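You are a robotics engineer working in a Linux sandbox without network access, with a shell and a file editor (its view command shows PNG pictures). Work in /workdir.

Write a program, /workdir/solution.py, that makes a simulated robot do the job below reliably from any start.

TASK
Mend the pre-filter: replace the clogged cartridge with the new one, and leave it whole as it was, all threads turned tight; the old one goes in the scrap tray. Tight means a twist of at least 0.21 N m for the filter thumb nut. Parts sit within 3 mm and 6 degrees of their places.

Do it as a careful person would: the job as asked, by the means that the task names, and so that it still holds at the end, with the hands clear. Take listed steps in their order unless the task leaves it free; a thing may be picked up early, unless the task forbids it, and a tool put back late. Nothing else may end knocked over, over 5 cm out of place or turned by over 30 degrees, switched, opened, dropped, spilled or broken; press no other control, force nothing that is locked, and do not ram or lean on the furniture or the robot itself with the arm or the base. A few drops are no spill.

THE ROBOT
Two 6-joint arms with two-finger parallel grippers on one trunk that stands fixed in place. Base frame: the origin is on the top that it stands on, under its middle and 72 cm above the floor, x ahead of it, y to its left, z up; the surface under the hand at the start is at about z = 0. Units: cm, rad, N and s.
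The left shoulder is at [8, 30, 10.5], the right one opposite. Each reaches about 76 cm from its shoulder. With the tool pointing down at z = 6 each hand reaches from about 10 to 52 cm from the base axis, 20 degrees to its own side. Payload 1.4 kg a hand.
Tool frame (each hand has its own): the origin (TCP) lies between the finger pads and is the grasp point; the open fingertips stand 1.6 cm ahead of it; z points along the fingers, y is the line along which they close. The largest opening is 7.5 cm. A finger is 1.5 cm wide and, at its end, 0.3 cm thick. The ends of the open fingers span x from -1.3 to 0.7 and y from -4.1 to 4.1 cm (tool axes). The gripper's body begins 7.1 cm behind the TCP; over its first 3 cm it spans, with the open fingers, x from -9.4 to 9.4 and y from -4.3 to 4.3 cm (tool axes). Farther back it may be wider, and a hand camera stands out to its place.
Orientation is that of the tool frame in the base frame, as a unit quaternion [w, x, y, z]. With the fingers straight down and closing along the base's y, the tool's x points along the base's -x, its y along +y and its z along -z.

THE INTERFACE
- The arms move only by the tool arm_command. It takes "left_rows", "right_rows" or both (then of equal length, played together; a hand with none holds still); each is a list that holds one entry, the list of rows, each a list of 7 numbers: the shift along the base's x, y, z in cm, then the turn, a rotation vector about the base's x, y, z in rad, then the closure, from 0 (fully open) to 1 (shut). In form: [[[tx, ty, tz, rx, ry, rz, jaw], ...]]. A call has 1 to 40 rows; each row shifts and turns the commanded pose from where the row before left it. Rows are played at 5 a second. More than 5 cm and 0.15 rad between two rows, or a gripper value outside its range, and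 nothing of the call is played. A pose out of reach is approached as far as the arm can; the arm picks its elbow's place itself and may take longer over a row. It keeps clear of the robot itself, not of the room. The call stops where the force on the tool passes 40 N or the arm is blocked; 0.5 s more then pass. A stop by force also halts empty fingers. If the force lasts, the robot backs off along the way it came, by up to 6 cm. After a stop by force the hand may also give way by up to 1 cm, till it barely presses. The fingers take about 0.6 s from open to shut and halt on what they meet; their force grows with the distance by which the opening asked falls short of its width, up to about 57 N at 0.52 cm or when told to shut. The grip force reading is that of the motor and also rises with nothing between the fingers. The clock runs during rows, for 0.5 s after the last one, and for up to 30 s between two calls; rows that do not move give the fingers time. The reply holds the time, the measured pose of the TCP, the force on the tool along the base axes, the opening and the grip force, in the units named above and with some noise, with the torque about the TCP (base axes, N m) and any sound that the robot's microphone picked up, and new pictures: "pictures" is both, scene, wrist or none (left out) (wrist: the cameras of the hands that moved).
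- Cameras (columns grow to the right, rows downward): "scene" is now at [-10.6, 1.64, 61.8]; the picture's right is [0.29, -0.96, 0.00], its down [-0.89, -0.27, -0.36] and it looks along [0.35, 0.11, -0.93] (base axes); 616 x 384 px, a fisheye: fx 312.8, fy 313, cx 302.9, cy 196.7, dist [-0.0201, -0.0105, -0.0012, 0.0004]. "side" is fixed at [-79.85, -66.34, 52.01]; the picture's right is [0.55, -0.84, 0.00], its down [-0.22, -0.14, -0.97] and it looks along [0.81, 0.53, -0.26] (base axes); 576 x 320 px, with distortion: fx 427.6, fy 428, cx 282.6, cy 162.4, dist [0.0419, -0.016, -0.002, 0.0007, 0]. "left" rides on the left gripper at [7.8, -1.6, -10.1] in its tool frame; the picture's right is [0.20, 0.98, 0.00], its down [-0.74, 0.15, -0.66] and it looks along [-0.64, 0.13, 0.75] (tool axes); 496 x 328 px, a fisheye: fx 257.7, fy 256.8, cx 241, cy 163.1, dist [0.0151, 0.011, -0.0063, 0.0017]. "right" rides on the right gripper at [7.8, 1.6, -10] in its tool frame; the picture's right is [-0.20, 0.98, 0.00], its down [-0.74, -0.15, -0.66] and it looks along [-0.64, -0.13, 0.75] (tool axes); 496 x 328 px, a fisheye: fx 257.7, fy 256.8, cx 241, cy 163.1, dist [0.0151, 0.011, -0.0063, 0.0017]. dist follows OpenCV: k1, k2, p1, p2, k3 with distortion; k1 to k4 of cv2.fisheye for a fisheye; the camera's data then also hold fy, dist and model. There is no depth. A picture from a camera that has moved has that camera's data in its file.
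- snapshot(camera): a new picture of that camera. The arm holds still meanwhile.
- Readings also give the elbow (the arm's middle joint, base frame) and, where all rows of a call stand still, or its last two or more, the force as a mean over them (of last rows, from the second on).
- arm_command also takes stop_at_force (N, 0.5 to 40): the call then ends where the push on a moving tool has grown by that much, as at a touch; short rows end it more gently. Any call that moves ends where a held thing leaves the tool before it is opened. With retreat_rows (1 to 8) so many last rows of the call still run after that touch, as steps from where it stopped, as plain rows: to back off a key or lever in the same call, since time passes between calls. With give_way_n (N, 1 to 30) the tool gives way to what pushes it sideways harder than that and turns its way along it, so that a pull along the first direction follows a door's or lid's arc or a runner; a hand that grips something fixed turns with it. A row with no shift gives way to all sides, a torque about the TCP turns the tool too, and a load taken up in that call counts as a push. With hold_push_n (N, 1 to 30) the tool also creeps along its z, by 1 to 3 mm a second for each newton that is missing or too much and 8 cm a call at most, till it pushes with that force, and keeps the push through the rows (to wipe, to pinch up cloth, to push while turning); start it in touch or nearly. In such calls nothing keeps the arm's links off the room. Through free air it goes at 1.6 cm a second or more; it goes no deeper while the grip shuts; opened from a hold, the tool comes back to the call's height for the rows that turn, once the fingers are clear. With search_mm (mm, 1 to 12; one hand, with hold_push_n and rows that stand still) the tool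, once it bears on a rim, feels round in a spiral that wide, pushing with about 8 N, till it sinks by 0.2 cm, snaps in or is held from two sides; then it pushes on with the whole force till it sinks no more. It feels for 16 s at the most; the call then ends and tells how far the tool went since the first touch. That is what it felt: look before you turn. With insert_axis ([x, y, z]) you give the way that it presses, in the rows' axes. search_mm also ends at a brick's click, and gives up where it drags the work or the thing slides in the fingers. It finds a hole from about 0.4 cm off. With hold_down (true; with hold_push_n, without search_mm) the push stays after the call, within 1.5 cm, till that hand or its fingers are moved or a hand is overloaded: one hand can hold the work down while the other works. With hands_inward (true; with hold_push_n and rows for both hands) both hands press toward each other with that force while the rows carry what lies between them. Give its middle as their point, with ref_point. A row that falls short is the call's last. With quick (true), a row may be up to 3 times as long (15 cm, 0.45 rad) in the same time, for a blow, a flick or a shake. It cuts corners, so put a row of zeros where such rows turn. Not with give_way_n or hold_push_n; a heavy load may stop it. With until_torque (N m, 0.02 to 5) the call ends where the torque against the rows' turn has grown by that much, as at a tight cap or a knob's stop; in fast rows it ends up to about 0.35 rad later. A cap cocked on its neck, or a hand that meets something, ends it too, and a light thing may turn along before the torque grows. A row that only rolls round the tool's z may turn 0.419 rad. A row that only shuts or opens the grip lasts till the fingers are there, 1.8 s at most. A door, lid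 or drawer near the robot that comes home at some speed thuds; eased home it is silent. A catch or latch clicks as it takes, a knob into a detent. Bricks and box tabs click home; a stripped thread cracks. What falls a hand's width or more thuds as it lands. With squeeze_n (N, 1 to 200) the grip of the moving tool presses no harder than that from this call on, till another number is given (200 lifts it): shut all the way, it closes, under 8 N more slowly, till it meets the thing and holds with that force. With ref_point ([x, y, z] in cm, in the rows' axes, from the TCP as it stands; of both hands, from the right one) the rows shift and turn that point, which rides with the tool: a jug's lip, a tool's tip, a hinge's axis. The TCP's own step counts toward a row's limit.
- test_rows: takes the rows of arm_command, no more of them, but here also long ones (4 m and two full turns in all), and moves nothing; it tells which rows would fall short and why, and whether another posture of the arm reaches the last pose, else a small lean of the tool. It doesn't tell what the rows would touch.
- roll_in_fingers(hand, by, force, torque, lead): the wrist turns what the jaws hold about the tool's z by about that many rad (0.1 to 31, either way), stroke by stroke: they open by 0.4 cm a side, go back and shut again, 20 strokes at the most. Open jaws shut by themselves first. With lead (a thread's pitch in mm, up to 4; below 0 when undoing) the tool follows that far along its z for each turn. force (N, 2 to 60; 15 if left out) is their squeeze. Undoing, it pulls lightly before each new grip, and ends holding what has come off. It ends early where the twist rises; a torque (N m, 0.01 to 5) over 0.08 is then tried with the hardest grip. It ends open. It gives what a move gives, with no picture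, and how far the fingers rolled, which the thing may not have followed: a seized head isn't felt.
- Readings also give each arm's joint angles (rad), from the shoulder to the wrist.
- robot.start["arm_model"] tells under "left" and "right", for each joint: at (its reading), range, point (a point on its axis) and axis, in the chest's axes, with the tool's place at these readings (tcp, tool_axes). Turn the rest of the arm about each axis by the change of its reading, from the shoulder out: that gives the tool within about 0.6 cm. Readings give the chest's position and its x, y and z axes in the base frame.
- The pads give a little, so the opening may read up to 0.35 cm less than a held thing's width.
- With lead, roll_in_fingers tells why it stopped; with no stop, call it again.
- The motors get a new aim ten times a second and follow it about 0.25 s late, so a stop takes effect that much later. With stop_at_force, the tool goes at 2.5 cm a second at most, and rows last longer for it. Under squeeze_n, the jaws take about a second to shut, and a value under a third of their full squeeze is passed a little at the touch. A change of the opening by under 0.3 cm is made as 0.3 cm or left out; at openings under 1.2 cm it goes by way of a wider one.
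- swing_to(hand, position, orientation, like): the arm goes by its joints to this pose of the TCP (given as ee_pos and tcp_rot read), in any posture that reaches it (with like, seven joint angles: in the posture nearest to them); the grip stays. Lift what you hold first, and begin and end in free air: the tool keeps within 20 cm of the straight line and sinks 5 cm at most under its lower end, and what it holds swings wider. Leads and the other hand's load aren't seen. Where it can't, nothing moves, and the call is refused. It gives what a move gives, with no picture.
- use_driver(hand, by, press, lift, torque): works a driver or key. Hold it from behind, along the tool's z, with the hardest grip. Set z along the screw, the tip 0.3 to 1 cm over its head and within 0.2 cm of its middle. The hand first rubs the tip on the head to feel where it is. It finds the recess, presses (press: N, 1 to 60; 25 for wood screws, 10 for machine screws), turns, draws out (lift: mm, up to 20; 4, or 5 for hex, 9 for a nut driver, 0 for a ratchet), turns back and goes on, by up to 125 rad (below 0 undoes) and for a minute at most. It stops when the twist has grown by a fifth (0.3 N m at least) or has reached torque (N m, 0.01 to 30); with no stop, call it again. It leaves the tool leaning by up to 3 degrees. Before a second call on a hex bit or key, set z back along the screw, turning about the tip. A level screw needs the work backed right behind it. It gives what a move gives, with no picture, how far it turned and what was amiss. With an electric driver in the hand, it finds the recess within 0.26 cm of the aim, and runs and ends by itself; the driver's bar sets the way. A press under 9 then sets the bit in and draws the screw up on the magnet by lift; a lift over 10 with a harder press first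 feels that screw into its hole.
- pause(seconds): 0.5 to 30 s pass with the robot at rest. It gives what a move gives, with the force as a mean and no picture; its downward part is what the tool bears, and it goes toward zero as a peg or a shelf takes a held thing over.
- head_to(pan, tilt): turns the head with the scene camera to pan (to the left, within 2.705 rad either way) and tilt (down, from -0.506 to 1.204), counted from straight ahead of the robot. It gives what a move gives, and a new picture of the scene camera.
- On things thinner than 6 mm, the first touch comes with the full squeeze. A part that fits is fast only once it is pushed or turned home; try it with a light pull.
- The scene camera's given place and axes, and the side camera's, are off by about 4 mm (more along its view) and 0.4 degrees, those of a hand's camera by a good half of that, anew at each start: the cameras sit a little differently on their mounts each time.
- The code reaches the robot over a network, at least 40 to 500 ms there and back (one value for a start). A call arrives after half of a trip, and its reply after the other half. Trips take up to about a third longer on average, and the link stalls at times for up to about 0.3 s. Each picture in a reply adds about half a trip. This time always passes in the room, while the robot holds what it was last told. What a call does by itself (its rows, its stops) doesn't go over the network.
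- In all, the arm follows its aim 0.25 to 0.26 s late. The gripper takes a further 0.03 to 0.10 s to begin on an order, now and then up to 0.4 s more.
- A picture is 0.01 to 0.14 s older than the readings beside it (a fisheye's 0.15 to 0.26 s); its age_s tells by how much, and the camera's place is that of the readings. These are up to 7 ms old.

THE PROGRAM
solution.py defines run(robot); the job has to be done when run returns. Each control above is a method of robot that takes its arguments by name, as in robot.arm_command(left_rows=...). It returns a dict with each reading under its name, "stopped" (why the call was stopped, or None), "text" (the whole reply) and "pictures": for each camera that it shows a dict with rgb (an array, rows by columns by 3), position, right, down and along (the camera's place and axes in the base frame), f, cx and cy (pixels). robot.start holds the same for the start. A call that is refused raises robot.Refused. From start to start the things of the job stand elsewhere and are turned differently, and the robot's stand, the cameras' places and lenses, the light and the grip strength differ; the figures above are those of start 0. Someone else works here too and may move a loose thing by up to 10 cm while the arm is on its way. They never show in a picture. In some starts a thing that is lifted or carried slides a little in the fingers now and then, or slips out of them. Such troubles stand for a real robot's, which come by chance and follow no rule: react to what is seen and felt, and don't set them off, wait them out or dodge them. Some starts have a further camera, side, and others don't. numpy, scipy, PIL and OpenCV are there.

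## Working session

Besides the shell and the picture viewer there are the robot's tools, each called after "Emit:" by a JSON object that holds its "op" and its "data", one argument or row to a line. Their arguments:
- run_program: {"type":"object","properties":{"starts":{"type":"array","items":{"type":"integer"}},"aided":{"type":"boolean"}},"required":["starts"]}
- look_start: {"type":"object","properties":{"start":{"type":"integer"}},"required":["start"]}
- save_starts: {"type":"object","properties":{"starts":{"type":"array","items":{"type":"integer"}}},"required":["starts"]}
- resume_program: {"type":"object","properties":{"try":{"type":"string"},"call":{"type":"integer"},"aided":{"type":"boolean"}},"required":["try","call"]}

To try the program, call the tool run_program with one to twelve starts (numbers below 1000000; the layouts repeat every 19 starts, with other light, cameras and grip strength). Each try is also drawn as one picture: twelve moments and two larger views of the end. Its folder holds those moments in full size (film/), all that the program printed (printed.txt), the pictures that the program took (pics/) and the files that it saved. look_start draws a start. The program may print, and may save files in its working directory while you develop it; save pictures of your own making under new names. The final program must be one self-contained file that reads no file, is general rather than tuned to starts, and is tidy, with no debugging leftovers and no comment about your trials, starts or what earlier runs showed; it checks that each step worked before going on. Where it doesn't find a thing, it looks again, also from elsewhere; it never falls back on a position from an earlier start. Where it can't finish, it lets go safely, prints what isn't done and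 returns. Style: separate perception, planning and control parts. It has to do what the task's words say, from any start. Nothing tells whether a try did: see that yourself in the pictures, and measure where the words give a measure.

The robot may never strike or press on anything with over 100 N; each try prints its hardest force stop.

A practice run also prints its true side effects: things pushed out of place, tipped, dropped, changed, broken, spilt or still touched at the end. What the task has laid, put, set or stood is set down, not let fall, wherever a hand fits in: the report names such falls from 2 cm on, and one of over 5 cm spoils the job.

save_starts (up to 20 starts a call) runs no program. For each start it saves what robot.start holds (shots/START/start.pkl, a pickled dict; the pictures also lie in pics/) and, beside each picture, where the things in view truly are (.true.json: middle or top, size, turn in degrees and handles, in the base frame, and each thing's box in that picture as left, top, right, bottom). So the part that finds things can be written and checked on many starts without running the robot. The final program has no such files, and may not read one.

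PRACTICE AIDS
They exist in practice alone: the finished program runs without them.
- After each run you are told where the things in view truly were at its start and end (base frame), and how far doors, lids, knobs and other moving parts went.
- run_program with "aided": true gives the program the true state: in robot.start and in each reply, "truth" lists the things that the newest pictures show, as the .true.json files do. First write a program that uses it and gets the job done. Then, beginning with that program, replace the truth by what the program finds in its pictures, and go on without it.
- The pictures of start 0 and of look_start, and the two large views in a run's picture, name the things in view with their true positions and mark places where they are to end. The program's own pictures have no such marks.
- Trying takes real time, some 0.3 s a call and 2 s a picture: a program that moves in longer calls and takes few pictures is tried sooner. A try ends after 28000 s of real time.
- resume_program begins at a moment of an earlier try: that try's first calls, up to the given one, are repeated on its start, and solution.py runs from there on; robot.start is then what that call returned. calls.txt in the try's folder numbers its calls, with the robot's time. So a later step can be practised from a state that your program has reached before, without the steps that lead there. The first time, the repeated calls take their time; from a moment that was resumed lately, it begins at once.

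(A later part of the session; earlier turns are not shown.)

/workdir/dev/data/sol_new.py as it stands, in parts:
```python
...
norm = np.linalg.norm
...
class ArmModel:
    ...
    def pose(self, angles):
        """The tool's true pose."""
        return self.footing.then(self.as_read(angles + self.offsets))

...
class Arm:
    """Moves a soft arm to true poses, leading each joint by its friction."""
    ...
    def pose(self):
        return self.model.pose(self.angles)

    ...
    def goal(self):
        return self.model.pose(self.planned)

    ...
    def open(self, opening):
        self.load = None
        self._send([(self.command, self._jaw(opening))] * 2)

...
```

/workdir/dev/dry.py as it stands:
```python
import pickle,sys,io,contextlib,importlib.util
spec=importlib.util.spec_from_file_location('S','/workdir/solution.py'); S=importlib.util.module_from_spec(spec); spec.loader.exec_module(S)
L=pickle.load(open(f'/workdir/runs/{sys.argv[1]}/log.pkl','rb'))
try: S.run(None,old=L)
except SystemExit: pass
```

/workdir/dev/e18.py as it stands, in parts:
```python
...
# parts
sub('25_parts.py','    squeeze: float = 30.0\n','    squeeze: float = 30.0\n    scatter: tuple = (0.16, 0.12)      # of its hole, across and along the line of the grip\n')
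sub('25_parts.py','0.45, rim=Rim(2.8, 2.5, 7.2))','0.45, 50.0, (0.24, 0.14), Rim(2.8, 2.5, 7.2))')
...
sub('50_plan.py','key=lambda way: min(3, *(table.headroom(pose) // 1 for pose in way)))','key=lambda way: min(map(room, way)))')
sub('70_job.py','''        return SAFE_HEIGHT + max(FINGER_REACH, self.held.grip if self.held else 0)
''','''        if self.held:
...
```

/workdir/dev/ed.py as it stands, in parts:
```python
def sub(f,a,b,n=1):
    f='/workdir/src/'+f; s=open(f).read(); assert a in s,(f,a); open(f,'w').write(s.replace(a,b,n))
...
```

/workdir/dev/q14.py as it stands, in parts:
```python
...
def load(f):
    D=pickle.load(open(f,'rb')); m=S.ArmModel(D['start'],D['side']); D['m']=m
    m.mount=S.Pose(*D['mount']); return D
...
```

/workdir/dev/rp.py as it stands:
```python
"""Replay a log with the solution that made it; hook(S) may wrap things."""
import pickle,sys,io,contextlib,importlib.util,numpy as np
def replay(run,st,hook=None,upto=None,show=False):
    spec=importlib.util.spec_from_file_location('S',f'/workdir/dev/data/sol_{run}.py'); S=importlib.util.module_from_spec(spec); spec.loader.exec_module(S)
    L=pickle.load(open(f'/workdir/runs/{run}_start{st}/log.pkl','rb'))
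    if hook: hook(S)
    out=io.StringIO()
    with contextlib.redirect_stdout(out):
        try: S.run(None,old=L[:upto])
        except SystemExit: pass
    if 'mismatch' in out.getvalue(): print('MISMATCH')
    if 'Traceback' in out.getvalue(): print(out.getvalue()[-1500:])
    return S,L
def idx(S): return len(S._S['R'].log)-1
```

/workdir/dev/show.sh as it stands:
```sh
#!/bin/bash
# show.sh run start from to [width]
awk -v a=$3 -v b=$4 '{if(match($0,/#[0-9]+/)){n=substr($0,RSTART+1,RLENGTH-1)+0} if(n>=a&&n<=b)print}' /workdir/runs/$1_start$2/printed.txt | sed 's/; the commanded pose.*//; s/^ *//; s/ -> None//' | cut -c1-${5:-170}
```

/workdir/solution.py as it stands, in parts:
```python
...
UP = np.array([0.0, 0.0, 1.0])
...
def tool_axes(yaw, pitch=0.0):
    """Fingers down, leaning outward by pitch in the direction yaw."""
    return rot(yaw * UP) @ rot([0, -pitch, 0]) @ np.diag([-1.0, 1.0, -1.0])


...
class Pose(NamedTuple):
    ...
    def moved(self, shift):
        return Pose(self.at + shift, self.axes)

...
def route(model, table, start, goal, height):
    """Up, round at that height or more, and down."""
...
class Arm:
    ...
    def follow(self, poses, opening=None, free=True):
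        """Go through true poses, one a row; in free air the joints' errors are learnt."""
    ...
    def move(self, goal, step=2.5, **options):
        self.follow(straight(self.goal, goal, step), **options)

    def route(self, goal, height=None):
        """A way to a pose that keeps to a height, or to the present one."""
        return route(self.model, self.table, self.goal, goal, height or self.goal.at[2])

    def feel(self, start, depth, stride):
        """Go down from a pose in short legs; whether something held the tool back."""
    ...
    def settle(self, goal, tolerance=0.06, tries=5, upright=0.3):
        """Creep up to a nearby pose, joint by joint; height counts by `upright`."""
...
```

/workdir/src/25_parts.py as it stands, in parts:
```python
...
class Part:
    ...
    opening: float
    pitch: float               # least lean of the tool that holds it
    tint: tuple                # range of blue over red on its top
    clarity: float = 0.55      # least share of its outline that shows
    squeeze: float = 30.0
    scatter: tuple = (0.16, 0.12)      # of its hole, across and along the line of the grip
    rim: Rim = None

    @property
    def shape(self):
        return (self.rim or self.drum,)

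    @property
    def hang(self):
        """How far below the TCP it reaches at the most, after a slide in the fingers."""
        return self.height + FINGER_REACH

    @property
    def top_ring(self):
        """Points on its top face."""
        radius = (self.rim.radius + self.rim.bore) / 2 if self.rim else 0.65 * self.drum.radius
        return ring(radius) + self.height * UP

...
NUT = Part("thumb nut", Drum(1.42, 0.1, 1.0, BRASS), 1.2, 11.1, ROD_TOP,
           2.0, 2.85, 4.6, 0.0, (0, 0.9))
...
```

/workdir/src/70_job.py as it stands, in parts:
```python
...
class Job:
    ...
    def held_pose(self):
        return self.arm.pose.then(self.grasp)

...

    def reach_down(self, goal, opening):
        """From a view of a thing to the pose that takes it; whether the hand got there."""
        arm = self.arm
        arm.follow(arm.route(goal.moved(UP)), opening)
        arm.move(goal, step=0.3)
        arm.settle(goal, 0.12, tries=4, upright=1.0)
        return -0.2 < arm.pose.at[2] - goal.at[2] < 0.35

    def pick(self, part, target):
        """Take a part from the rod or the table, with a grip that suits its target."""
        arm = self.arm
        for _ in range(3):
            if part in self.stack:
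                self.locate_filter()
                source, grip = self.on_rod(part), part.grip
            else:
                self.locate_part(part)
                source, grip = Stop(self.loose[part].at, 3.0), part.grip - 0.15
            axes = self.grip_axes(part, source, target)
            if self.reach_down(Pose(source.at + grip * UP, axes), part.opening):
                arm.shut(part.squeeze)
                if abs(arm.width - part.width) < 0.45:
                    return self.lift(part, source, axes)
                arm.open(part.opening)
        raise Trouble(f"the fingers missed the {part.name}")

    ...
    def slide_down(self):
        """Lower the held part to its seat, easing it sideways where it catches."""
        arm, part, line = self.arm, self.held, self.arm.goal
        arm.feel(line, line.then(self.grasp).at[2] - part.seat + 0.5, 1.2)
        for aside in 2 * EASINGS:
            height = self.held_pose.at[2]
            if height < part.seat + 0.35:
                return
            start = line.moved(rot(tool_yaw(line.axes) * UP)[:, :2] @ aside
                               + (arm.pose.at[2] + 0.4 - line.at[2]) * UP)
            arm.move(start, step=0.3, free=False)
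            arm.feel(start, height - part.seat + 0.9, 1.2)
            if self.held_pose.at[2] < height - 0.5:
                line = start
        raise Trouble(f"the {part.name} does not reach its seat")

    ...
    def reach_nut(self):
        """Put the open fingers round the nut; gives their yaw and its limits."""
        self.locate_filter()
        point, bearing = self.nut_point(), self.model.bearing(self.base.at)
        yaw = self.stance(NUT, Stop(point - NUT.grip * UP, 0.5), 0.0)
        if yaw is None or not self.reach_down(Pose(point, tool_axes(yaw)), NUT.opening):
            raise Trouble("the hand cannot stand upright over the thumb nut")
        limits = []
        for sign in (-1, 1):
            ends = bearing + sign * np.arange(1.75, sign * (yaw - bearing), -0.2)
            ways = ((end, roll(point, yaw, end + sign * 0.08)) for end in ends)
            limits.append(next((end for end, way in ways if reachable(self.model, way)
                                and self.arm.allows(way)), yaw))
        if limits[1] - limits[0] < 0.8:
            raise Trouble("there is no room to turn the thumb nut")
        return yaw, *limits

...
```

```bash
cd /workdir/dev; cat > q22.py <<'E'
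import pickle,glob,numpy as np,gc,sys
from scipy.spatial.transform import Rotation as Ro
np.set_printoptions(precision=2,suppress=True,linewidth=200)
names=['clogged cartridge','new cartridge','cartridge seal','filter barrel','filter cover','filter thumb nut','rod cap']
nh=0
for d in sorted(glob.glob('/workdir/runs/01[4-7]_start*')):
    L=pickle.load(open(d+'/log.pkl','rb'))
    side='left' if sum('left_rows' in r.get('call',(0,{}))[1] for r in L)>sum('right_rows' in r.get('call',(0,{}))[1] for r in L) else 'right'
    prev=None; ev=[]
    for i,r in enumerate(L):
        if side+'_ee_pos' not in r or not r.get('truth') or r.get('call',[''])[0]!='arm_command': continue
        rows=r['call'][1].get(side+'_rows')
        if not rows or rows[0][-1][6]<1: prev=None; continue
        p=np.array(r[side+'_ee_pos']); w,x,y,z=r[side+'_tcp_rot']; R=Ro.from_quat([x,y,z,w]).as_matrix()
        c={t['name']:((np.array(t['centre'])-p)@R,t['tilt'],t['centre']) for t in r['truth'] if t['name'] in names and 'centre' in t}
        if prev and prev[0] in c:
            n=prev[0]; dd=c[n][0]-prev[1]
            if dd[2]>0.3 or abs(c[n][1]-prev[2])>5: ev.append(f"#{i} {n} d {dd} tilt {prev[2]}->{c[n][1]} z {prev[3][2]}->{c[n][2][2]} w {r[side+'_grip_width']}")
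            prev=(n,*c[n])
        elif 'squeeze_n' in r['call'][1] and c:
            W={'clogged cartridge':3.35,'new cartridge':3.35,'cartridge seal':3.6,'filter barrel':5.4,'filter cover':5.6,'filter thumb nut':2.85,'rod cap':1.7}
            cand=[n for n in c if abs(W[n]-r[side+'_grip_width'])<.3 and np.linalg.norm(c[n][0])<4]
            prev=None
            if cand: n=min(cand,key=lambda n:np.linalg.norm(c[n][0]-[0,0,1.5])); prev=(n,*c[n]); nh+=1
    if ev: print(d.split('/')[-1]); print('   '+'\n   '.join(ev))
print(nh)
E
time python q22.py | cut -c1-150
```

```text
014_start19
   #167 filter barrel d [-1.11 -1.54  0.61] tilt 0->2 z 17.3->4.3 w 5.36
014_start23
   #146 filter cover d [-0.34 -0.01  0.02] tilt 0->6 z 14.5->2.4 w 5.52
   #209 clogged cartridge d [-0.08  0.67  0.09] tilt 0->7 z 16.6->18.2 w 3.36
   #212 clogged cartridge d [ 0.21 -0.36  0.04] tilt 7->1 z 18.2->4.6 w 3.36
   #319 cartridge seal d [ 0.1  -0.03 -0.06] tilt 6->0 z 15.7->14.4 w 3.42
014_start24
   #226 new cartridge d [-0.04 -0.01  0.43] tilt 1->3 z 6.6->17.9 w 3.53
   #257 cartridge seal d [-0.29  0.16  0.11] tilt 0->6 z 3.5->15.6 w 3.33
   #279 cartridge seal d [-0.07  0.15  0.31] tilt 3->3 z 11.2->10.1 w 3.33
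   #294 filter barrel d [-0.36  0.01  0.42] tilt 0->3 z 6.6->19.0 w 5.42
   #326 filter cover d [-0.08  0.25  0.48] tilt 0->5 z 3.6->15.5 w 5.71
   #382 filter thumb nut d [-0.01  0.13  0.37] tilt 1->4 z 3.4->15.6 w 2.73
014_start25
   #236 new cartridge d [0.03 0.34 0.27] tilt 0->8 z 6.6->17.9 w 3.28
   #239 new cartridge d [-0.06 -0.25 -0.05] tilt 8->1 z 17.9->16.4 w 3.28
014_start26
   #230 clogged cartridge d [-0.16 -0.86 -0.55] tilt 0->24 z 16.7->18.2 w 3.29
   #235 clogged cartridge d [ 0.44 -0.09  0.29] tilt 24->0 z 18.2->4.6 w 3.29
   #262 new cartridge d [ 0.02 -0.19 -0.39] tilt 1->8 z 7.5->18.5 w 3.29
   #265 new cartridge d [ 0.03  0.01 -0.  ] tilt 8->1 z 18.5->17.0 w 3.28
014_start30
   #156 filter cover d [0.18 0.18 0.47] tilt 0->0 z 7.4->7.4 w 5.5
014_start35
   #126 filter thumb nut d [-0.16 -0.18  1.93] tilt 0->0 z 12.3->12.3 w 0.0
014_start37
   #236 new cartridge d [-0.12  1.63  0.39] tilt 1->1 z 6.3->17.6 w 3.35
   #322 filter barrel d [-1.    2.54  0.37] tilt 0->5 z 6.5->18.7 w 5.47
   #348 filter cover d [-0.36  2.19  0.35] tilt 0->2 z 3.5->15.6 w 5.45
   #393 filter thumb nut d [0.22 1.44 0.43] tilt 1->2 z 3.4->15.5 w 2.9
015_start20
   #149 filter cover d [-1.28 -1.58  0.57] tilt 1->1 z 14.6->2.0 w 5.66
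   #174 filter barrel d [-0.32  0.28  0.41] tilt 1->1 z 17.2->5.2 w 5.35
   #217 clogged cartridge d [-1.2  -0.94 -0.33] tilt 1->19 z 16.7->17.7 w 3.36
   #221 clogged cartridge d [ 1.21 -0.67  0.23] tilt 19->1 z 17.7->4.9 w 3.36
   #257 new cartridge d [ 0.12 -0.83 -0.55] tilt 1->12 z 6.3->17.9 w 3.5
   #260 new cartridge d [0.26 0.51 0.34] tilt 12->0 z 17.9->16.6 w 3.5
   #306 new cartridge d [-0.57 -0.43 -0.35] tilt 0->12 z 5.7->18.2 w 3.28
   #309 new cartridge d [0.22 0.39 0.3 ] tilt 12->1 z 18.2->16.5 w 3.28
   #370 filter barrel d [ 0.27 -0.88 -0.75] tilt 0->11 z 6.5->18.8 w 5.35
   #373 filter barrel d [0.14 0.6  0.16] tilt 11->1 z 18.8->17.7 w 5.35
   #407 filter cover d [ 1.33  1.17 -0.79] tilt 1->7 z 3.4->15.8 w 5.66
   #410 filter cover d [-0.87  0.08 -0.28] tilt 7->22 z 15.8->18.8 w 5.66
   #416 filter cover d [1.17 0.38 0.37] tilt 24->6 z 18.7->15.3 w 5.66
   #419 filter cover d [-0.94  0.01 -0.25] tilt 6->22 z 15.3->18.8 w 5.66
   #425 filter cover d [1.08 0.31 0.41] tilt 24->6 z 18.8->15.3 w 5.66
   #428 filter cover d [-0.88 -0.04 -0.35] tilt 6->22 z 15.3->18.9 w 5.66
   #434 filter cover d [1.1  0.41 0.4 ] tilt 24->6 z 18.8->15.3 w 5.66
   #437 filter cover d [-1.   -0.04 -0.35] tilt 6->22 z 15.3->18.9 w 5.66
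   #442 filter cover d [-0.46 -1.32  1.05] tilt 22->1 z 18.8->8.7 w 5.66
   #466 filter cover d [ 1.37  1.25 -0.84] tilt 0->7 z 3.6->16.0 w 5.66
   #469 filter cover d [-0.94 -0.01 -0.19] tilt 7->22 z 16.0->19.0 w 5.66
   #475 filter cover d [1.07 0.32 0.44] tilt 24->6 z 18.9->15.5 w 5.66
   #478 filter cover d [-0.94 -0.06 -0.31] tilt 6->22 z 15.5->19.0 w 5.66
   #481 filter cover d [0.93 0.05 0.29] tilt 22->6 z 19.0->15.5 w 5.66
   #484 filter cover d [-0.87  0.06 -0.26] tilt 6->22 z 15.5->19.0 w 5.66
   #487 filter cover d [ 0.84 -0.01  0.31] tilt 22->6 z 19.0->15.5 w 5.66
   #490 filter cover d [-0.93 -0.01 -0.3 ] tilt 6->22 z 15.5->19.0 w 5.66
   #498 filter cover d [-0.54 -1.1   1.16] tilt 24->3 z 18.9->15.5 w 5.66
   #522 filter cover d [  16.63 -107.49   85.96] tilt 0->102 z 3.7->-67.9 w 1.85
   #524 filter cover d [ 4.78 -1.57  3.24] tilt 102->0 z -67.9->-71.2 w 0.0
015_start23
   #190 cartridge seal d [0.16 0.51 0.3 ] tilt 0->0 z 14.5->2.0 w 3.51
   #211 clogged cartridge d [-0.11  0.67  0.18] tilt 1->7 z 16.7->17.9 w 3.39
   #214 clogged cartridge d [ 0.15 -0.36 -0.05] tilt 7->1 z 17.9->4.7 w 3.39
   #297 new cartridge d [-0.22 -0.33 -0.26] tilt 0->7 z 5.8->18.2 w 3.3
   #300 new cartridge d [ 0.06 -0.01 -0.02] tilt 7->1 z 18.2->17.0 w 3.3
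   #364 filter barrel d [-0.17 -0.25 -0.09] tilt 0->9 z 6.4->19.1 w 5.52
   #367 filter barrel d [-0.   -0.08  0.02] tilt 9->1 z 19.1->17.3 w 5.52
   #445 filter thumb nut d [ 0.48  0.16 -0.08] tilt 0->6 z 3.6->15.8 w 2.73
   #448 filter thumb nut d [-0.06  0.09  0.01] tilt 6->0 z 15.7->14.2 w 2.73
015_start26
   #185 filter barrel d [-0.69 -1.81  0.42] tilt 0->1 z 17.5->4.7 w 5.46
   #231 clogged cartridge d [-0.19 -0.87 -0.3 ] tilt 0->24 z 16.9->17.8 w 3.28
   #236 clogged cartridge d [ 0.46 -0.    0.29] tilt 24->1 z 17.8->4.7 w 3.28
   #264 new cartridge d [ 0.06 -0.3  -0.45] tilt 1->8 z 6.7->17.9 w 3.28
   #267 new cartridge d [ 0.03  0.09 -0.05] tilt 8->1 z 17.9->17.1 w 3.28
015_start28
   #351 filter barrel d [ 1.71 -1.66 -0.37] tilt 0->12 z 6.6->19.0 w 5.38
   #354 filter barrel d [-0.94  0.05  0.28] tilt 12->1 z 19.0->17.4 w 5.38
   #442 filter thumb nut d [-2.56  0.27  0.48] tilt 0->0 z 12.3->12.2 w 2.96
   #445 filter thumb nut d [-2.56  0.3   0.41] tilt 0->0 z 12.2->12.2 w 2.73
   #448 filter thumb nut d [-2.55  0.31  0.5 ] tilt 0->0 z 12.2->12.1 w 2.94
   #451 filter thumb nut d [-2.63  0.32  0.35] tilt 0->0 z 12.1->12.1 w 2.73
   #454 filter thumb nut d [-2.52  0.3   0.52] tilt 0->0 z 12.1->12.0 w 2.94
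   #457 filter thumb nut d [-2.56  0.31  0.38] tilt 0->0 z 12.0->12.0 w 2.75
   #460 filter thumb nut d [-2.59  0.29  0.5 ] tilt 0->0 z 12.0->11.9 w 2.94
   #463 filter thumb nut d [-2.58  0.29  0.5 ] tilt 0->0 z 11.9->11.8 w 2.75
   #466 filter thumb nut d [-2.5   0.33  0.35] tilt 0->0 z 11.8->11.8 w 2.94
   #469 filter thumb nut d [-2.57  0.28  0.52] tilt 0->0 z 11.8->11.7 w 2.73
015_start34
   #176 filter barrel d [-0.42 -0.72  1.13] tilt 0->2 z 17.3->4.2 w 5.35
   #223 clogged cartridge d [-0.01 -0.26 -0.44] tilt 0->17 z 16.7->18.2 w 3.51
   #227 clogged cartridge d [ 0.16 -0.36  0.07] tilt 17->0 z 18.1->5.0 w 3.51
   #257 new cartridge d [-0.48 -0.06 -0.56] tilt 1->18 z 7.0->18.6 w 3.4
   #260 new cartridge d [ 0.24 -0.03 -0.06] tilt 18->1 z 18.6->17.4 w 3.4
   #300 new cartridge d [ 0.09 -0.36  0.39] tilt 1->3 z 16.2->4.2 w 3.36
015_start35
   #113 filter thumb nut d [0.15 0.05 1.04] tilt 1->0 z 12.3->12.3 w 3.01
   #256 clogged cartridge d [ 0.03 -0.15  0.24] tilt 1->9 z 16.7->18.2 w 3.48
   #259 clogged cartridge d [ 0.18 -0.13  0.02] tilt 9->0 z 18.2->4.9 w 3.48
   #315 cartridge seal d [ 0.28 -0.47 -0.04] tilt 0->6 z 3.7->16.1 w 3.61
   #392 filter cover d [ 0.01 -0.01 -0.09] tilt 1->7 z 10.9->10.7 w 5.48
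   #408 filter thumb nut d [ 0.12 -0.55  0.18] tilt 0->6 z 3.6->15.8 w 2.73
016_start21
   #287 cartridge seal d [0.04 0.08 0.42] tilt 1->3 z 3.5->15.6 w 3.63
016_start22
   #221 clogged cartridge d [-0.11  0.1   0.42] tilt 1->2 z 16.7->18.3 w 3.49
   #306 filter barrel d [ 0.03 -2.97  0.1 ] tilt 1->8 z 6.3->18.5 w 5.42
   #309 filter barrel d [-0.35  0.66  0.11] tilt 8->1 z 18.5->17.5 w 5.42
   #340 filter cover d [-0.53 -2.28  0.33] tilt 0->2 z 3.6->15.8 w 5.56
   #375 filter thumb nut d [-0.71 -1.59  0.4 ] tilt 0->1 z 3.4->15.4 w 2.89
016_start25
   #182 filter barrel d [ 0.29 -0.29  0.91] tilt 0->1 z 6.6->16.3 w 5.47
   #259 new cartridge d [0.19 0.45 0.35] tilt 2->9 z 6.7->17.9 w 3.28
   #262 new cartridge d [-0.13 -0.28 -0.15] tilt 9->1 z 18.0->16.7 w 3.28
   #329 filter barrel d [0.13 0.43 0.28] tilt 1->7 z 6.7->18.7 w 5.44
   #332 filter barrel d [-0.08 -0.12 -0.06] tilt 7->1 z 18.7->17.4 w 5.44
   #371 filter barrel d [0.27 0.46 0.3 ] tilt 1->7 z 6.5->18.8 w 5.36
   #374 filter barrel d [-0.09 -0.19 -0.06] tilt 7->1 z 18.8->17.4 w 5.36
   #413 filter barrel d [0.07 0.5  0.38] tilt 0->8 z 6.7->18.8 w 5.36
   #416 filter barrel d [ 0.04 -0.22  0.44] tilt 8->3 z 18.8->16.8 w 5.36
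   #453 filter barrel d [0.1  0.41 0.37] tilt 0->8 z 6.6->18.8 w 5.36
   #456 filter barrel d [-0.03 -0.17 -0.19] tilt 8->1 z 18.8->17.5 w 5.36
016_start27
   #229 clogged cartridge d [0.05 0.22 0.56] tilt 0->3 z 16.8->18.1 w 3.46
   #258 new cartridge d [-0.17 -0.34  0.36] tilt 1->6 z 7.0->18.1 w 3.3
   #332 filter barrel d [ 0.12 -0.47  0.18] tilt 0->6 z 6.7->18.9 w 5.49
   #368 filter cover d [-0.2  -0.39  0.34] tilt 0->1 z 3.9->16.0 w 5.59
   #407 filter thumb nut d [-0.15 -0.38  0.33] tilt 0->0 z 3.6->15.8 w 2.88
016_start29
   #47 rod cap d [-0.3   0.19  0.37] tilt 0->0 z 14.6->2.2 w 1.7
   #171 filter barrel d [ 0.97 -0.06  2.32] tilt 1->1 z 6.6->14.9 w 5.34
   #173 filter barrel d [ 1.2   1.33 -1.34] tilt 1->28 z 14.9->4.5 w 5.31
   #195 cartridge seal d [-0.13  1.7   0.54] tilt 1->2 z 14.3->1.7 w 3.46
   #220 clogged cartridge d [-0.61  0.2   0.42] tilt 1->7 z 16.6->17.6 w 3.5
   #223 clogged cartridge d [ 0.25  0.2  -0.  ] tilt 7->1 z 17.7->4.9 w 3.5
   #249 new cartridge d [ 0.49 -1.68  0.13] tilt 0->7 z 6.7->17.8 w 3.46
   #253 new cartridge d [-0.15  0.2  -0.3 ] tilt 7->1 z 17.8->16.8 w 3.39
016_start30
   #135 filter thumb nut d [ 0.11 -0.02  2.04] tilt 0->0 z 12.3->12.3 w 0.52
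   #255 clogged cartridge d [-0.1  -0.06  0.38] tilt 1->12 z 16.8->18.7 w 3.37
   #258 clogged cartridge d [ 0.13  0.16 -0.09] tilt 12->0 z 18.7->5.5 w 3.37
   #340 filter barrel d [-0.39 -1.15  0.4 ] tilt 1->4 z 6.4->18.8 w 5.51
   #377 filter cover d [-1.48 -1.86 12.71] tilt 0->0 z 3.8->0.8 w 1.45
   #460 filter thumb nut d [-1.46 -1.12  0.41] tilt 0->0 z 12.3->12.2 w 2.86
   #478 filter thumb nut d [-1.46 -1.15  0.38] tilt 0->0 z 12.2->12.1 w 2.92
   #496 filter thumb nut d [-1.42 -1.1   0.39] tilt 0->0 z 12.1->12.0 w 2.92
   #505 filter thumb nut d [-1.41 -1.11  0.3 ] tilt 0->0 z 12.0->12.0 w 2.94
   #514 filter thumb nut d [-1.45 -1.08  0.33] tilt 0->0 z 12.0->11.9 w 2.93
   #532 filter thumb nut d [-1.44 -1.12  0.37] tilt 0->0 z 11.9->11.8 w 2.93
   #550 filter thumb nut d [-1.44 -1.12  0.38] tilt 0->0 z 11.8->11.7 w 2.82
   #608 rod cap d [-0.83 -1.34  0.39] tilt 1->4 z 4.4->16.1 w 1.69
016_start31
   #439 filter thumb nut d [ 0.17 -0.21  3.02] tilt 0->0 z 0.6->0.6 w 0.0
016_start32
   #216 clogged cartridge d [-0.01  0.22  0.33] tilt 0->3 z 16.8->18.4 w 3.43
   #238 new cartridge d [-0.1  -0.43  0.34] tilt 1->2 z 6.9->18.0 w 3.48
   #306 filter barrel d [ 0.47 -0.81  0.45] tilt 0->1 z 6.8->18.3 w 5.37
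   #399 filter barrel d [ 0.33 -0.79  0.38] tilt 0->2 z 6.3->18.0 w 5.35
   #412 filter barrel d [-0.15  0.62  0.49] tilt 5->3 z 17.1->4.4 w 5.35
016_start33
   #325 filter barrel d [ 0.12 -0.91 -0.1 ] tilt 1->9 z 6.7->19.0 w 5.38
   #328 filter barrel d [-0.14  0.46  0.1 ] tilt 9->1 z 19.0->17.2 w 5.38
   #376 filter cover d [-0.02 -0.01 -0.01] tilt 2->8 z 10.9->10.7 w 5.62
   #498 rod cap d [-0.59 -1.3   0.31] tilt 0->1 z 3.9->16.0 w 1.72
016_start34
   #225 clogged cartridge d [ 0.01 -0.2  -0.47] tilt 0->18 z 16.7->18.1 w 3.51
   #230 clogged cartridge d [-0.01 -0.41  0.25] tilt 18->1 z 18.1->4.9 w 3.51
   #261 new cartridge d [-0.62 -0.06 -0.54] tilt 1->25 z 5.8->18.8 w 3.34
   #264 new cartridge d [ 0.13 -0.06 -0.12] tilt 25->1 z 18.8->17.3 w 3.34
016_start38
   #425 filter thumb nut d [ 1.31 -2.87  0.34] tilt 0->0 z 12.3->12.2 w 2.93
   #431 filter thumb nut d [ 1.29 -2.83  0.33] tilt 0->0 z 12.2->12.1 w 2.93
   #437 filter thumb nut d [ 1.29 -2.86  0.36] tilt 0->0 z 12.1->12.0 w 2.93
   #443 filter thumb nut d [ 1.31 -2.82  0.33] tilt 0->0 z 12.0->11.9 w 2.94
   #446 filter thumb nut d [ 1.25 -2.88  0.36] tilt 0->0 z 11.9->11.8 w 2.74
   #452 filter thumb nut d [ 1.26 -2.89  0.4 ] tilt 0->0 z 11.8->11.7 w 2.74
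017_start20
   #55 rod cap d [-0.4   0.15  0.32] tilt 1->0 z 14.7->2.4 w 1.68
   #171 filter barrel d [-0.94 -1.48  0.6 ] tilt 1->2 z 17.2->5.0 w 5.32
   #216 clogged cartridge d [ 0.76 -0.59 -0.42] tilt 1->32 z 16.7->19.4 w 3.44
   #219 clogged cartridge d [ 0.11 -0.83 -0.07] tilt 32->1 z 19.3->4.9 w 3.42
   #242 new cartridge d [ 0.01 -0.73 -0.82] tilt 1->11 z 6.1->19.5 w 3.5
   #246 new cartridge d [-0.02  0.23  0.3 ] tilt 11->0 z 19.5->16.6 w 3.5
   #316 filter barrel d [ 1.02  1.06 -1.3 ] tilt 0->18 z 6.7->20.3 w 5.4
   #321 filter barrel d [0.64 0.63 0.14] tilt 18->1 z 20.2->17.4 w 5.38
   #353 filter cover d [0.04 0.45 0.15] tilt 6->0 z 16.1->14.7 w 5.68
   #366 filter cover d [ 0.    0.04 -0.12] tilt 1->7 z 10.9->10.7 w 5.68
   #379 filter thumb nut d [0.04 0.01 2.18] tilt 0->0 z 0.6->0.6 w 0.98
017_start23
   #211 clogged cartridge d [-0.52  0.56  0.11] tilt 1->20 z 16.7->19.3 w 3.3
   #214 clogged cartridge d [ 0.62 -0.32 -0.02] tilt 20->0 z 19.3->5.1 w 3.3
   #237 new cartridge d [ 0.62  0.04 -0.29] tilt 0->10 z 6.6->19.6 w 3.36
   #240 new cartridge d [-0.1   0.03 -0.05] tilt 10->0 z 19.6->16.6 w 3.36
   #310 filter barrel d [-0.1  -0.07 -0.17] tilt 1->16 z 6.4->20.3 w 5.49
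   #313 filter barrel d [-0.04 -0.25  0.03] tilt 16->1 z 20.3->17.4 w 5.49
017_start24
   #102 filter thumb nut d [-0.45 -0.12  0.31] tilt 0->0 z 12.2->12.2 w 2.76
   #232 new cartridge d [0.1  0.11 0.31] tilt 1->3 z 6.7->19.6 w 3.46
   #306 filter barrel d [-0.39 -0.04  0.4 ] tilt 0->3 z 6.7->20.2 w 5.42
   #339 filter cover d [-0.15  0.18  0.52] tilt 0->0 z 3.8->15.8 w 5.67
   #404 filter cover d [-0.18  0.19  0.44] tilt 0->1 z 3.8->15.8 w 5.63
   #431 filter thumb nut d [-0.06  0.1   0.47] tilt 0->3 z 3.6->15.6 w 2.73
   #434 filter thumb nut d [-0.16 -0.17  0.34] tilt 3->4 z 15.6->14.1 w 2.73
017_start25
   #204 clogged cartridge d [ 0.54 -0.28  0.96] tilt 0->2 z 6.0->15.7 w 3.38
   #230 new cartridge d [-0.12  0.13  0.28] tilt 1->9 z 6.6->19.4 w 3.28
   #234 new cartridge d [ 0.02 -0.07 -0.09] tilt 9->1 z 19.4->16.7 w 3.28
   #300 filter barrel d [0.13 0.47 0.33] tilt 1->18 z 6.6->20.4 w 5.47
   #304 filter barrel d [ 0.05 -0.28 -0.07] tilt 18->1 z 20.4->17.4 w 5.47
   #377 filter thumb nut d [0.15 0.12 0.35] tilt 1->0 z 3.5->15.9 w 2.81
017_start26
   #228 clogged cartridge d [-0.11 -0.89 -0.64] tilt 0->27 z 16.8->19.4 w 3.28
   #231 clogged cartridge d [0.39 0.03 0.43] tilt 27->1 z 19.4->4.8 w 3.28
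   #384 filter barrel d [-0.03  1.66 -0.29] tilt 0->6 z 6.8->20.1 w 5.42
017_start29
   #47 rod cap d [-0.15  0.16  0.32] tilt 0->0 z 14.7->2.4 w 1.7
   #191 cartridge seal d [-0.07  1.61  0.61] tilt 1->2 z 14.3->1.9 w 3.39
   #214 clogged cartridge d [-0.51  0.13  0.3 ] tilt 0->6 z 16.8->19.0 w 3.49
   #244 new cartridge d [ 0.97 -1.25 -0.09] tilt 0->18 z 6.8->19.6 w 3.26
   #248 new cartridge d [-0.38  0.12 -0.15] tilt 18->1 z 19.6->16.7 w 3.26
   #315 filter barrel d [ 0.55 -1.74  0.21] tilt 0->20 z 6.6->20.5 w 5.46
   #319 filter barrel d [-0.58  0.1  -0.13] tilt 20->1 z 20.5->17.4 w 5.46
017_start30
   #222 clogged cartridge d [-0.09 -0.18  0.36] tilt 1->12 z 16.5->19.4 w 3.32
   #225 clogged cartridge d [ 0.14  0.24 -0.07] tilt 12->1 z 19.4->4.9 w 3.31
017_start32
   #293 cartridge seal d [-0.01 -0.73  0.42] tilt 0->3 z 3.4->15.6 w 3.59
   #360 filter cover d [ 0.3  -0.65  0.32] tilt 0->1 z 3.8->16.0 w 5.64
   #393 filter thumb nut d [-0.04 -0.58  0.43] tilt 0->3 z 3.6->15.6 w 2.73
   #495 rod cap d [-0.17 -0.45  0.37] tilt 0->3 z 4.0->16.1 w 1.7
017_start35
   #217 clogged cartridge d [ 0.04 -0.01  0.32] tilt 0->8 z 16.7->19.2 w 3.5
   #220 clogged cartridge d [ 0.12  0.17 -0.04] tilt 8->1 z 19.2->4.8 w 3.5
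   #312 filter barrel d [ 0.33 -0.22  1.41] tilt 0->1 z 6.8->18.9 w 5.41
   #414 filter thumb nut d [0.03 0.05 2.22] tilt 0->0 z 0.6->0.6 w 0.73
   #428 filter thumb nut d [ 0.14  1.47 14.14] tilt 0->0 z 3.8->0.6 w 0.0
017_start37
   #215 clogged cartridge d [ 0.5   0.75 -0.01] tilt 6->0 z 19.2->5.1 w 3.46
   #238 new cartridge d [-0.16  1.04  0.48] tilt 0->6 z 6.4->19.3 w 3.28
   #273 cartridge seal d [-0.05  1.85  0.39] tilt 0->0 z 3.4->15.8 w 3.58
   #303 filter barrel d [-1.75  2.39  0.42] tilt 0->9 z 6.6->20.2 w 5.45
   #306 filter barrel d [ 0.47 -0.41 -0.1 ] tilt 9->1 z 20.2->17.5 w 5.45
   #338 filter cover d [-0.32  2.36  0.42] tilt 0->3 z 3.7->15.9 w 5.45
   #371 filter thumb nut d [0.16 1.05 0.32] tilt 0->1 z 3.5->15.5 w 2.73
   #476 rod cap d [0.24 1.38 0.39] tilt 0->0 z 3.8->16.1 w 1.71
1327
real	0m2.395s
user	0m1.777s
sys	0m0.569s
```

```bash
cd /workdir; for s in 20 23 24 25 26 29 30 31 32 35 36 37; do echo -n "$s: "; grep -h 'settle .* 0.12' runs/017_start$s/printed.txt | sed 's/.*err \[//; s/\]//' | awk '{printf "%.1f/%.1f ", sqrt($1*$1+$2*$2), $3}'; echo; done; for s in 20 23 24 25 26 29 30 31 32 35 36 37; do echo -n "$s: "; grep -B8 'tighten' runs/017_start$s/printed.txt | grep stroke | tail -n 3 | awk '{printf "%s ", $NF}'; echo; done; dev/show.sh 017 26 244 258 200 | grep -v test_rows
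```

```text
20: 0.2/-0.4 0.6/0.7 0.4/-0.2 0.1/-0.3 0.1/0.6 0.3/0.1 0.5/-0.9 1.1/0.3 1.1/1.0 0.6/-0.8 0.8/0.7 1.1/-0.3 0.7/0.1 0.8/0.7 0.6/-0.2 
23: 0.7/0.2 0.4/0.1 0.5/-0.5 0.7/0.4 0.8/-0.6 1.1/-0.0 0.7/-0.5 0.7/-0.1 0.1/0.8 0.7/0.2 0.3/1.1 0.3/-0.3 0.4/-1.0 0.4/1.1 
24: 0.3/0.1 1.0/-0.0 0.7/0.0 1.0/0.4 0.7/-0.8 0.9/0.3 0.7/0.7 0.6/-0.6 1.1/0.1 1.0/-0.1 1.2/0.0 0.6/0.6 0.7/0.2 0.6/-0.4 0.9/-0.5 
25: 0.5/-0.6 1.0/-0.1 0.6/-0.3 0.9/0.5 0.8/0.3 0.3/-0.0 1.1/-0.3 0.8/-0.9 1.8/0.6 0.8/-0.4 0.5/1.0 0.9/-0.2 0.4/0.8 1.0/0.0 
26: 0.5/-0.8 0.6/0.5 0.2/-2.7 0.6/-0.8 0.2/-0.3 0.8/0.4 1.2/-0.2 0.6/0.3 1.6/-7.5 0.6/-7.1 0.3/-4.4 0.2/-6.4 0.6/-0.1 0.7/0.2 1.0/-0.2 0.5/0.3 0.5/-0.6 1.4/-1.6 0.9/0.5 
29: 0.3/-0.0 0.6/-0.2 1.1/0.4 0.7/-0.5 0.5/0.6 1.2/-0.2 0.1/-0.9 1.0/0.0 0.2/1.1 0.7/-1.3 0.8/-0.4 0.6/0.2 0.4/0.4 1.0/0.4 
30: 0.9/0.7 0.6/0.6 0.8/0.8 1.5/1.4 1.1/-0.3 1.7/-0.5 0.4/-0.7 1.2/0.1 0.8/-0.7 0.6/1.0 0.9/-0.0 1.2/0.3 1.1/0.0 1.2/-0.1 0.5/-0.7 
31: 0.6/0.3 0.9/0.4 0.7/-0.4 0.6/-1.5 0.8/-0.2 0.7/0.2 1.4/0.8 0.3/0.7 0.7/-0.2 0.4/-0.8 1.0/-0.7 0.9/0.4 0.2/-0.4 1.4/0.2 
32: 0.6/-0.6 0.2/1.1 1.1/0.0 1.8/-1.1 0.7/0.1 2.0/0.3 0.9/-0.6 1.0/-2.2 1.0/-0.7 1.8/0.1 0.6/-0.1 0.2/0.4 0.7/-0.3 0.5/0.6 1.0/-0.2 
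35: 0.2/-0.9 0.7/0.1 1.1/-0.2 1.0/0.4 0.9/0.5 1.0/0.1 0.6/-0.7 1.1/-0.2 0.5/0.9 0.7/-0.9 0.9/0.1 1.0/0.0 0.8/0.2 0.4/0.3 0.3/0.4 1.0/0.5 0.5/1.0 1.0/-0.1 
36: 0.8/-0.6 0.6/-0.5 0.6/-0.3 1.0/-0.4 0.7/-0.1 0.7/-0.9 0.7/-0.1 0.5/0.2 1.6/0.2 0.4/-0.3 0.6/-0.3 0.3/0.1 0.4/0.8 0.4/0.1 
37: 0.6/-0.5 0.5/0.2 1.0/0.2 0.4/1.1 1.1/-0.3 1.1/-0.1 0.4/-0.5 1.0/0.0 1.0/0.1 0.6/0.3 0.6/0.4 0.3/0.4 0.6/0.3 1.1/0.2 
20: 6.3 2.8 0.1 
23: 6.3 2.8 0.0 
24: 6.3 2.8 -0.1 
25: 6.2 2.8 0.2 
26: 6.4 2.9 -0.6 
29: -0.7 -1.4 -1.7 
30: 6.3 2.9 -0.1 
31: 6.3 2.8 -0.2 
32: 6.3 2.8 -0.6 
35: 6.4 2.9 0.0 
36: -0.4 -1.1 -1.2 
37: 6.3 2.8 0.3 
#245 fit r2.5 d [-0.01  1.44  0.18] s0.81 n98
#245 t=427.9 locate_part new cartridge [16.67 19.62  0.68] vs truth(rel) [0.68 1.48 1.85] mm tilt 0
grip new cartridge pitch 0.35 turn 0.00 from [16.67 19.62  0.68] to [18.3  -4.13  3.  ]
#255 t=435.8 settle [16.67 19.62  5.33] 0.12 err [ 0.62 -1.49 -7.45]
#258 fit r2.5 d [-0.1  -0.01 -0.02] s0.82 n102
#258 t=441.0 locate_part new cartridge [16.57 19.6   0.66] vs truth(rel) [-0.29  1.34  1.62] mm tilt 0
grip new cartridge pitch 0.35 turn 0.00 from [16.57 19.6   0.66] to [18.3  -4.13  3.  ]
```

```bash
cd /workdir/dev; cat > q23.py <<'E'
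import sys,numpy as np,os
from rp import *
np.set_printoptions(precision=1,suppress=True,linewidth=200)
def hook(S):
    se=S.Arm._send
    def se2(a,*x,**k):
        se(a,*x,**k); i=idx(S)
        if int(sys.argv[2])<=i<=int(sys.argv[3]): print(i,'z',round(a.pose.at[2],2),'goal',round(a.goal.at[2],2),'jerr',(a.planned-a.angles)*1e3,'bias',a.bias*1e3,'lead',a.lead,'fr',a.friction*1e3,'F',a.push,file=sys.stderr)
    S.Arm._send=se2
replay('017',int(sys.argv[1]),hook,int(sys.argv[3])+2)
E
python q23.py 26 243 300 2>&1 | cut -c1-210
```

```text
244 z 10.87 goal 11.0 jerr [ -0.2    8.27 -19.99   8.52  -0.83  -3.66] bias [ 1.72 -4.02  2.19 -7.13  6.16  2.81] lead [ 1.  1.  1. -1.  1.  1.] fr [ 4.95 14.78 17.14 11.05  8.33  7.47] F 0.6
245 z 10.86 goal 11.0 jerr [ -0.53   8.14 -20.14   8.52  -0.83  -4.46] bias [ 1.67 -1.96 -0.31 -5.    5.95  2.81] lead [ 1.  1.  1. -1.  1.  1.] fr [ 4.93 15.6  16.14 10.2   8.25  7.47] F 0.0
250 z 5.81 goal 6.33 jerr [  2.29 -21.41  19.6  -12.74  -2.    -4.05] bias [ 1.67 -1.96 -0.31 -5.    5.95  2.81] lead [ 1.   -1.    1.   -1.    0.13  1.  ] fr [ 4.93 15.6  16.14 10.2   8.25  7.47] F 1.0
251 z 4.8 goal 5.33 jerr [  2.3  -15.59   8.94  -8.53  -1.88  -3.72] bias [ 1.67 -1.96  2.19 -7.5   5.95  2.81] lead [ 1.   -1.    1.   -1.    0.21  1.  ] fr [ 4.93 15.6  17.14 11.2   8.25  7.47] F 0.8
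252 z 4.8 goal 5.33 jerr [  2.24 -15.59   8.94  -8.53  -0.67  -3.72] bias [ 1.67 -1.96  4.42 -9.63  5.95  2.81] lead [ 1. -1.  1. -1. -1. -1.] fr [ 4.93 15.6  18.03 12.05  8.25  7.47] F 0.7
253 z 4.58 goal 4.8 jerr [-0.28  0.22 -8.75  4.93  0.    4.  ] bias [ 1.67 -1.96  4.42 -9.63  5.95  2.81] lead [ 1. -1.  1. -1. -0. -1.] fr [ 4.93 15.6  18.03 12.05  8.25  7.47] F 0.6
254 z 4.59 goal 4.58 jerr [-0.04  0.25 -0.26  1.73  0.36  0.  ] bias [ 1.67 -1.96  4.42 -9.63  5.95  2.81] lead [ 1. -1.  0. -1. -0.  0.] fr [ 4.93 15.6  18.03 12.05  8.25  7.47] F -0.5
255 z 4.59 goal 4.59 jerr [-0.42  0.    0.07  0.    0.    0.  ] bias [ 1.67 -1.96  4.42 -9.63  5.95  2.81] lead [ 1. -1. -0. -1. -0.  0.] fr [ 4.93 15.6  18.03 12.05  8.25  7.47] F -0.6
257 z 11.11 goal 11.0 jerr [-1.28  1.76  1.79 -5.87 -0.23 -0.16] bias [ 1.67 -1.96  4.42 -9.63  5.95  2.81] lead [ 1.  1.  1. -1.  1. -1.] fr [ 4.93 15.6  18.03 12.05  8.25  7.47] F 0.9
258 z 11.09 goal 11.0 jerr [-1.28  1.48  0.8  -1.09 -0.23 -0.16] bias [  1.67  -1.52   4.87 -11.1    5.95   2.81] lead [ 1.  1.  1. -1.  1. -1.] fr [ 4.93 15.78 18.21 12.64  8.25  7.47] F 1.4
263 z 5.49 goal 6.31 jerr [  2.55 -15.1   -3.33   1.64  -0.28   0.44] bias [  1.67  -1.52   4.87 -11.1    5.95   2.81] lead [ 1.   -1.    1.   -1.    0.85  1.  ] fr [ 4.93 15.78 18.21 12.64  8.25  7.47] F 1.9
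264 z 4.61 goal 5.31 jerr [  1.61 -17.04   4.5   -0.83  -0.08  -0.19] bias [  1.67  -1.52   4.04 -10.69   5.95   2.81] lead [ 1.   -1.    1.   -1.    0.93  1.  ] fr [ 4.93 15.78 17.88 12.47  8.25  7.47] F 0.9
265 z 4.64 goal 5.31 jerr [  1.61 -17.04   5.46   0.6   -0.05  -0.19] bias [  1.67  -1.52   5.17 -10.89   5.95   2.81] lead [ 1. -1.  1. -0. -0. -0.] fr [ 4.93 15.78 18.33 12.56  8.25  7.47] F -1.3
266 z 4.63 goal 4.64 jerr [ 0.    0.   -0.38  0.06  1.35  0.  ] bias [  1.67  -1.52   5.17 -10.89   5.95   2.81] lead [ 1. -1.  1.  0. -0. -0.] fr [ 4.93 15.78 18.33 12.56  8.25  7.47] F -0.2
267 z 4.63 goal 4.63 jerr [0.   0.   0.   0.16 0.   0.  ] bias [  1.67  -1.52   5.17 -10.89   5.95   2.81] lead [ 1. -1.  1.  0.  1. -0.] fr [ 4.93 15.78 18.33 12.56  8.25  7.47] F 0.6
268 z 4.6 goal 4.63 jerr [-0.27  0.65 -2.14  0.76  0.    0.  ] bias [  1.67  -1.52   5.17 -10.89   5.95   2.81] lead [ 1. -1.  1.  0.  1. -0.] fr [ 4.93 15.78 18.33 12.56  8.25  7.47] F 1.2
270 z 11.23 goal 11.0 jerr [ -1.44  15.78 -20.21  14.53   0.19   1.15] bias [  1.67  -1.52   5.17 -10.89   5.95   2.81] lead [ 1.  1.  1. -1.  1. -1.] fr [ 4.93 15.78 18.33 12.56  8.25  7.47] F 1.6
271 z 11.21 goal 11.0 jerr [ -1.44  15.35 -20.21  14.87   0.19   1.15] bias [ 1.67  0.98  2.67 -8.39  5.95  2.81] lead [ 1.  1.  1. -1.  1. -1.] fr [ 4.93 16.78 17.33 11.56  8.25  7.47] F 0.7
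276 z 5.47 goal 6.35 jerr [ -0.52 -17.19  -1.1    0.24  -0.01   4.69] bias [ 1.67  0.98  2.67 -8.39  5.95  2.81] lead [ 1.   -1.    1.   -1.    0.86  1.  ] fr [ 4.93 16.78 17.33 11.56  8.25  7.47] F 1.0
277 z 4.46 goal 5.35 jerr [ -0.9  -14.57  -6.95   6.82   0.1    4.55] bias [ 1.67 -1.52  2.39 -8.33  5.95  2.81] lead [ 1.   -1.    1.   -1.    0.94  1.  ] fr [ 4.93 17.78 17.22 11.53  8.25  7.47] F 1.7
278 z 4.8 goal 5.35 jerr [ -0.9  -13.37   2.95   5.91   0.1    3.18] bias [ 1.67 -1.52  0.65 -6.63  5.95  2.81] lead [-0. -1. -1.  1.  0.  1.] fr [ 4.93 17.78 16.52 10.85  8.25  7.47] F -1.5
279 z 4.84 goal 4.8 jerr [ 0.    1.    0.85 -7.49  0.   -0.31] bias [ 1.67 -1.52  0.65 -6.63  5.95  2.81] lead [-0. -1.  1.  1.  0.  1.] fr [ 4.93 17.78 16.52 10.85  8.25  7.47] F -1.5
280 z 4.86 goal 4.84 jerr [ 0.    0.    0.37  0.    0.   -0.04] bias [ 1.67 -1.52  0.65 -6.63  5.95  2.81] lead [-0. -1.  1. -1.  0.  1.] fr [ 4.93 17.78 16.52 10.85  8.25  7.47] F -0.6
281 z 4.9 goal 4.86 jerr [ 0.    0.    1.76 -0.69  0.    0.  ] bias [ 1.67 -1.52  0.65 -6.63  5.95  2.81] lead [-0. -1.  1. -1.  0.  1.] fr [ 4.93 17.78 16.52 10.85  8.25  7.47] F -1.4
282 z 4.9 goal 4.9 jerr [ 0.   -0.17  0.    0.    0.    0.  ] bias [ 1.67 -1.52  0.65 -6.63  5.95  2.81] lead [0. 0. 0. 0. 0. 0.] fr [ 4.93 17.78 16.52 10.85  8.25  7.47] F -1.0
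283 z 4.89 goal 4.9 jerr [ 0.   -0.25  0.32  0.    0.    0.  ] bias [ 1.67 -1.52  0.65 -6.63  5.95  2.81] lead [0. 0. 0. 0. 0. 0.] fr [ 4.93 17.78 16.52 10.85  8.25  7.47] F -1.4
285 z 11.21 goal 11.0 jerr [-3.67  0.4   7.67 -3.68  0.19 -1.03] bias [ 1.67 -1.52  0.65 -6.63  5.95  2.81] lead [ 1.    1.    1.   -1.    1.   -0.69] fr [ 4.93 17.78 16.52 10.85  8.25  7.47] F -0.2
286 z 11.02 goal 11.0 jerr [-3.67 -3.73  7.67 -3.68  0.19 -1.03] bias [ 1.67 -1.42  2.57 -7.55  5.95  2.81] lead [ 1.    1.    1.   -1.    1.   -0.69] fr [ 4.93 17.82 17.29 11.22  8.25  7.47] F -0.5
291 z 5.73 goal 6.35 jerr [ -0.07 -14.76   3.71  -2.9   -0.03  -2.12] bias [ 1.67 -1.42  2.57 -7.55  5.95  2.81] lead [ 1.   -1.    1.   -1.    0.85  1.  ] fr [ 4.93 17.82 17.29 11.22  8.25  7.47] F 1.5
292 z 4.72 goal 5.35 jerr [  0.27 -16.89   7.96  -9.2    0.09  -2.09] bias [ 1.67 -3.92  3.5  -8.27  5.95  2.81] lead [ 1.   -1.    1.   -1.    0.93  1.  ] fr [ 4.93 18.82 17.66 11.51  8.25  7.47] F 1.0
293 z 4.74 goal 5.35 jerr [  0.27 -16.84   7.83  -4.88   0.09  -2.09] bias [  1.67  -3.92   5.49 -10.57   5.95   2.81] lead [ 0. -1.  1. -1.  0. -1.] fr [ 4.93 18.82 18.46 12.43  8.25  7.47] F 0.2
294 z 4.74 goal 4.74 jerr [0. 0. 0. 0. 0. 0.] bias [  1.67  -3.92   5.49 -10.57   5.95   2.81] lead [ 0. -1.  1. -1.  0. -1.] fr [ 4.93 18.82 18.46 12.43  8.25  7.47] F 0.4
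295 z 4.6 goal 4.74 jerr [  0.     4.88 -14.37  10.65   1.12   3.51] bias [  1.67  -3.92   5.49 -10.57   5.95   2.81] lead [ 0. -1.  1. -1.  0. -1.] fr [ 4.93 18.82 18.46 12.43  8.25  7.47] F 0.9
296 z 4.71 goal 4.6 jerr [0.   0.   4.01 0.   0.   0.  ] bias [  1.67  -3.92   5.49 -10.57   5.95   2.81] lead [ 0. -1. -1.  1.  1.  1.] fr [ 4.93 18.82 18.46 12.43  8.25  7.47] F -2.0
298 z 11.17 goal 11.0 jerr [ -2.5   17.8  -25.85  14.75   1.3   -2.44] bias [  1.67  -3.92   5.49 -10.57   5.95   2.81] lead [ 1.    1.    1.   -1.    1.   -0.63] fr [ 4.93 18.82 18.46 12.43  8.25  7.47] F 1.2
299 z 11.12 goal 11.0 jerr [ -2.5   17.71 -27.77  16.9    1.3   -2.44] bias [ 1.67 -1.42  2.99 -8.07  5.95  2.81] lead [ 1.    1.    1.   -1.    1.   -0.63] fr [ 4.93 19.82 17.46 11.43  8.25  7.47] F 1.1
```

```bash
cd /workdir/dev; cp -r ../src src_017; python - <<'E'
from ed import *
sub('70_job.py','''    def reach_down(self, goal, opening):
        """From a view of a thing to the pose that takes it; whether the hand got there."""
        arm = self.arm
        arm.follow(arm.route(goal.moved(UP)), opening)
        arm.move(goal, step=0.3)
        arm.settle(goal, 0.12, tries=4, upright=1.0)
        return -0.2 < arm.pose.at[2] - goal.at[2] < 0.35
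''','''    def reach_down(self, part, goal):
        """From a view of a part to the pose that takes it; whether the hand got there."""
        arm = self.arm
        arm.follow(arm.route(goal.moved(UP)), part.opening)
        arm.move(goal, step=0.3)
        arm.settle(goal, 0.12, tries=4, upright=1.0)
        return -part.leeway < arm.pose.at[2] - goal.at[2] < 0.35
''',1)
sub('70_job.py','self.reach_down(Pose(source.at + grip * UP, axes), part.opening)','self.reach_down(part, Pose(source.at + grip * UP, axes))',1)
sub('70_job.py','self.reach_down(Pose(point, tool_axes(yaw)), NUT.opening)','self.reach_down(NUT, Pose(point, tool_axes(yaw)))',1)
sub('25_parts.py','''    @property
    def top_ring''','''    @property
    def leeway(self):
        """How much lower than planned the fingers may take it."""
        return 0.9 if self.height > 3 else 0.2

    @property
    def top_ring''',1)
sub('70_job.py','''(arm.pose.at[2] + 0.4 - line.at[2]) * UP)
            arm.move(start, step=0.3, free=False)
            arm.feel(start, height - part.seat + 0.9, 1.2)
            if self.held_pose.at[2] < height - 0.5:''','''(arm.pose.at[2] + 0.2 - line.at[2]) * UP)
            arm.move(start, step=0.3, free=False)
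            arm.feel(start, height - part.seat + 0.7, 1.2)
            if self.held_pose.at[2] < height - 0.25:''',1)
E
cat ed.py; python build.py tail; cp ../solution.py data/sol_018.py; python dry.py 017_start25 | tail -n 3
```

```text
def sub(f,a,b,n=1):
    f='/workdir/src/'+f; s=open(f).read(); assert a in s,(f,a); open(f,'w').write(s.replace(a,b,n))
def between(f,a,b,new):
    f='/workdir/src/'+f; s=open(f).read(); i=s.index(a); j=s.index(b,i+1) if b else len(s); open(f,'w').write(s[:i]+new+s[j:])
                      ~~~~~^^^^^^^^^^^^^^^^^^^^^^^^^^^^^
KeyError: 'left_joint angles'
calls 367 time 620.1
```

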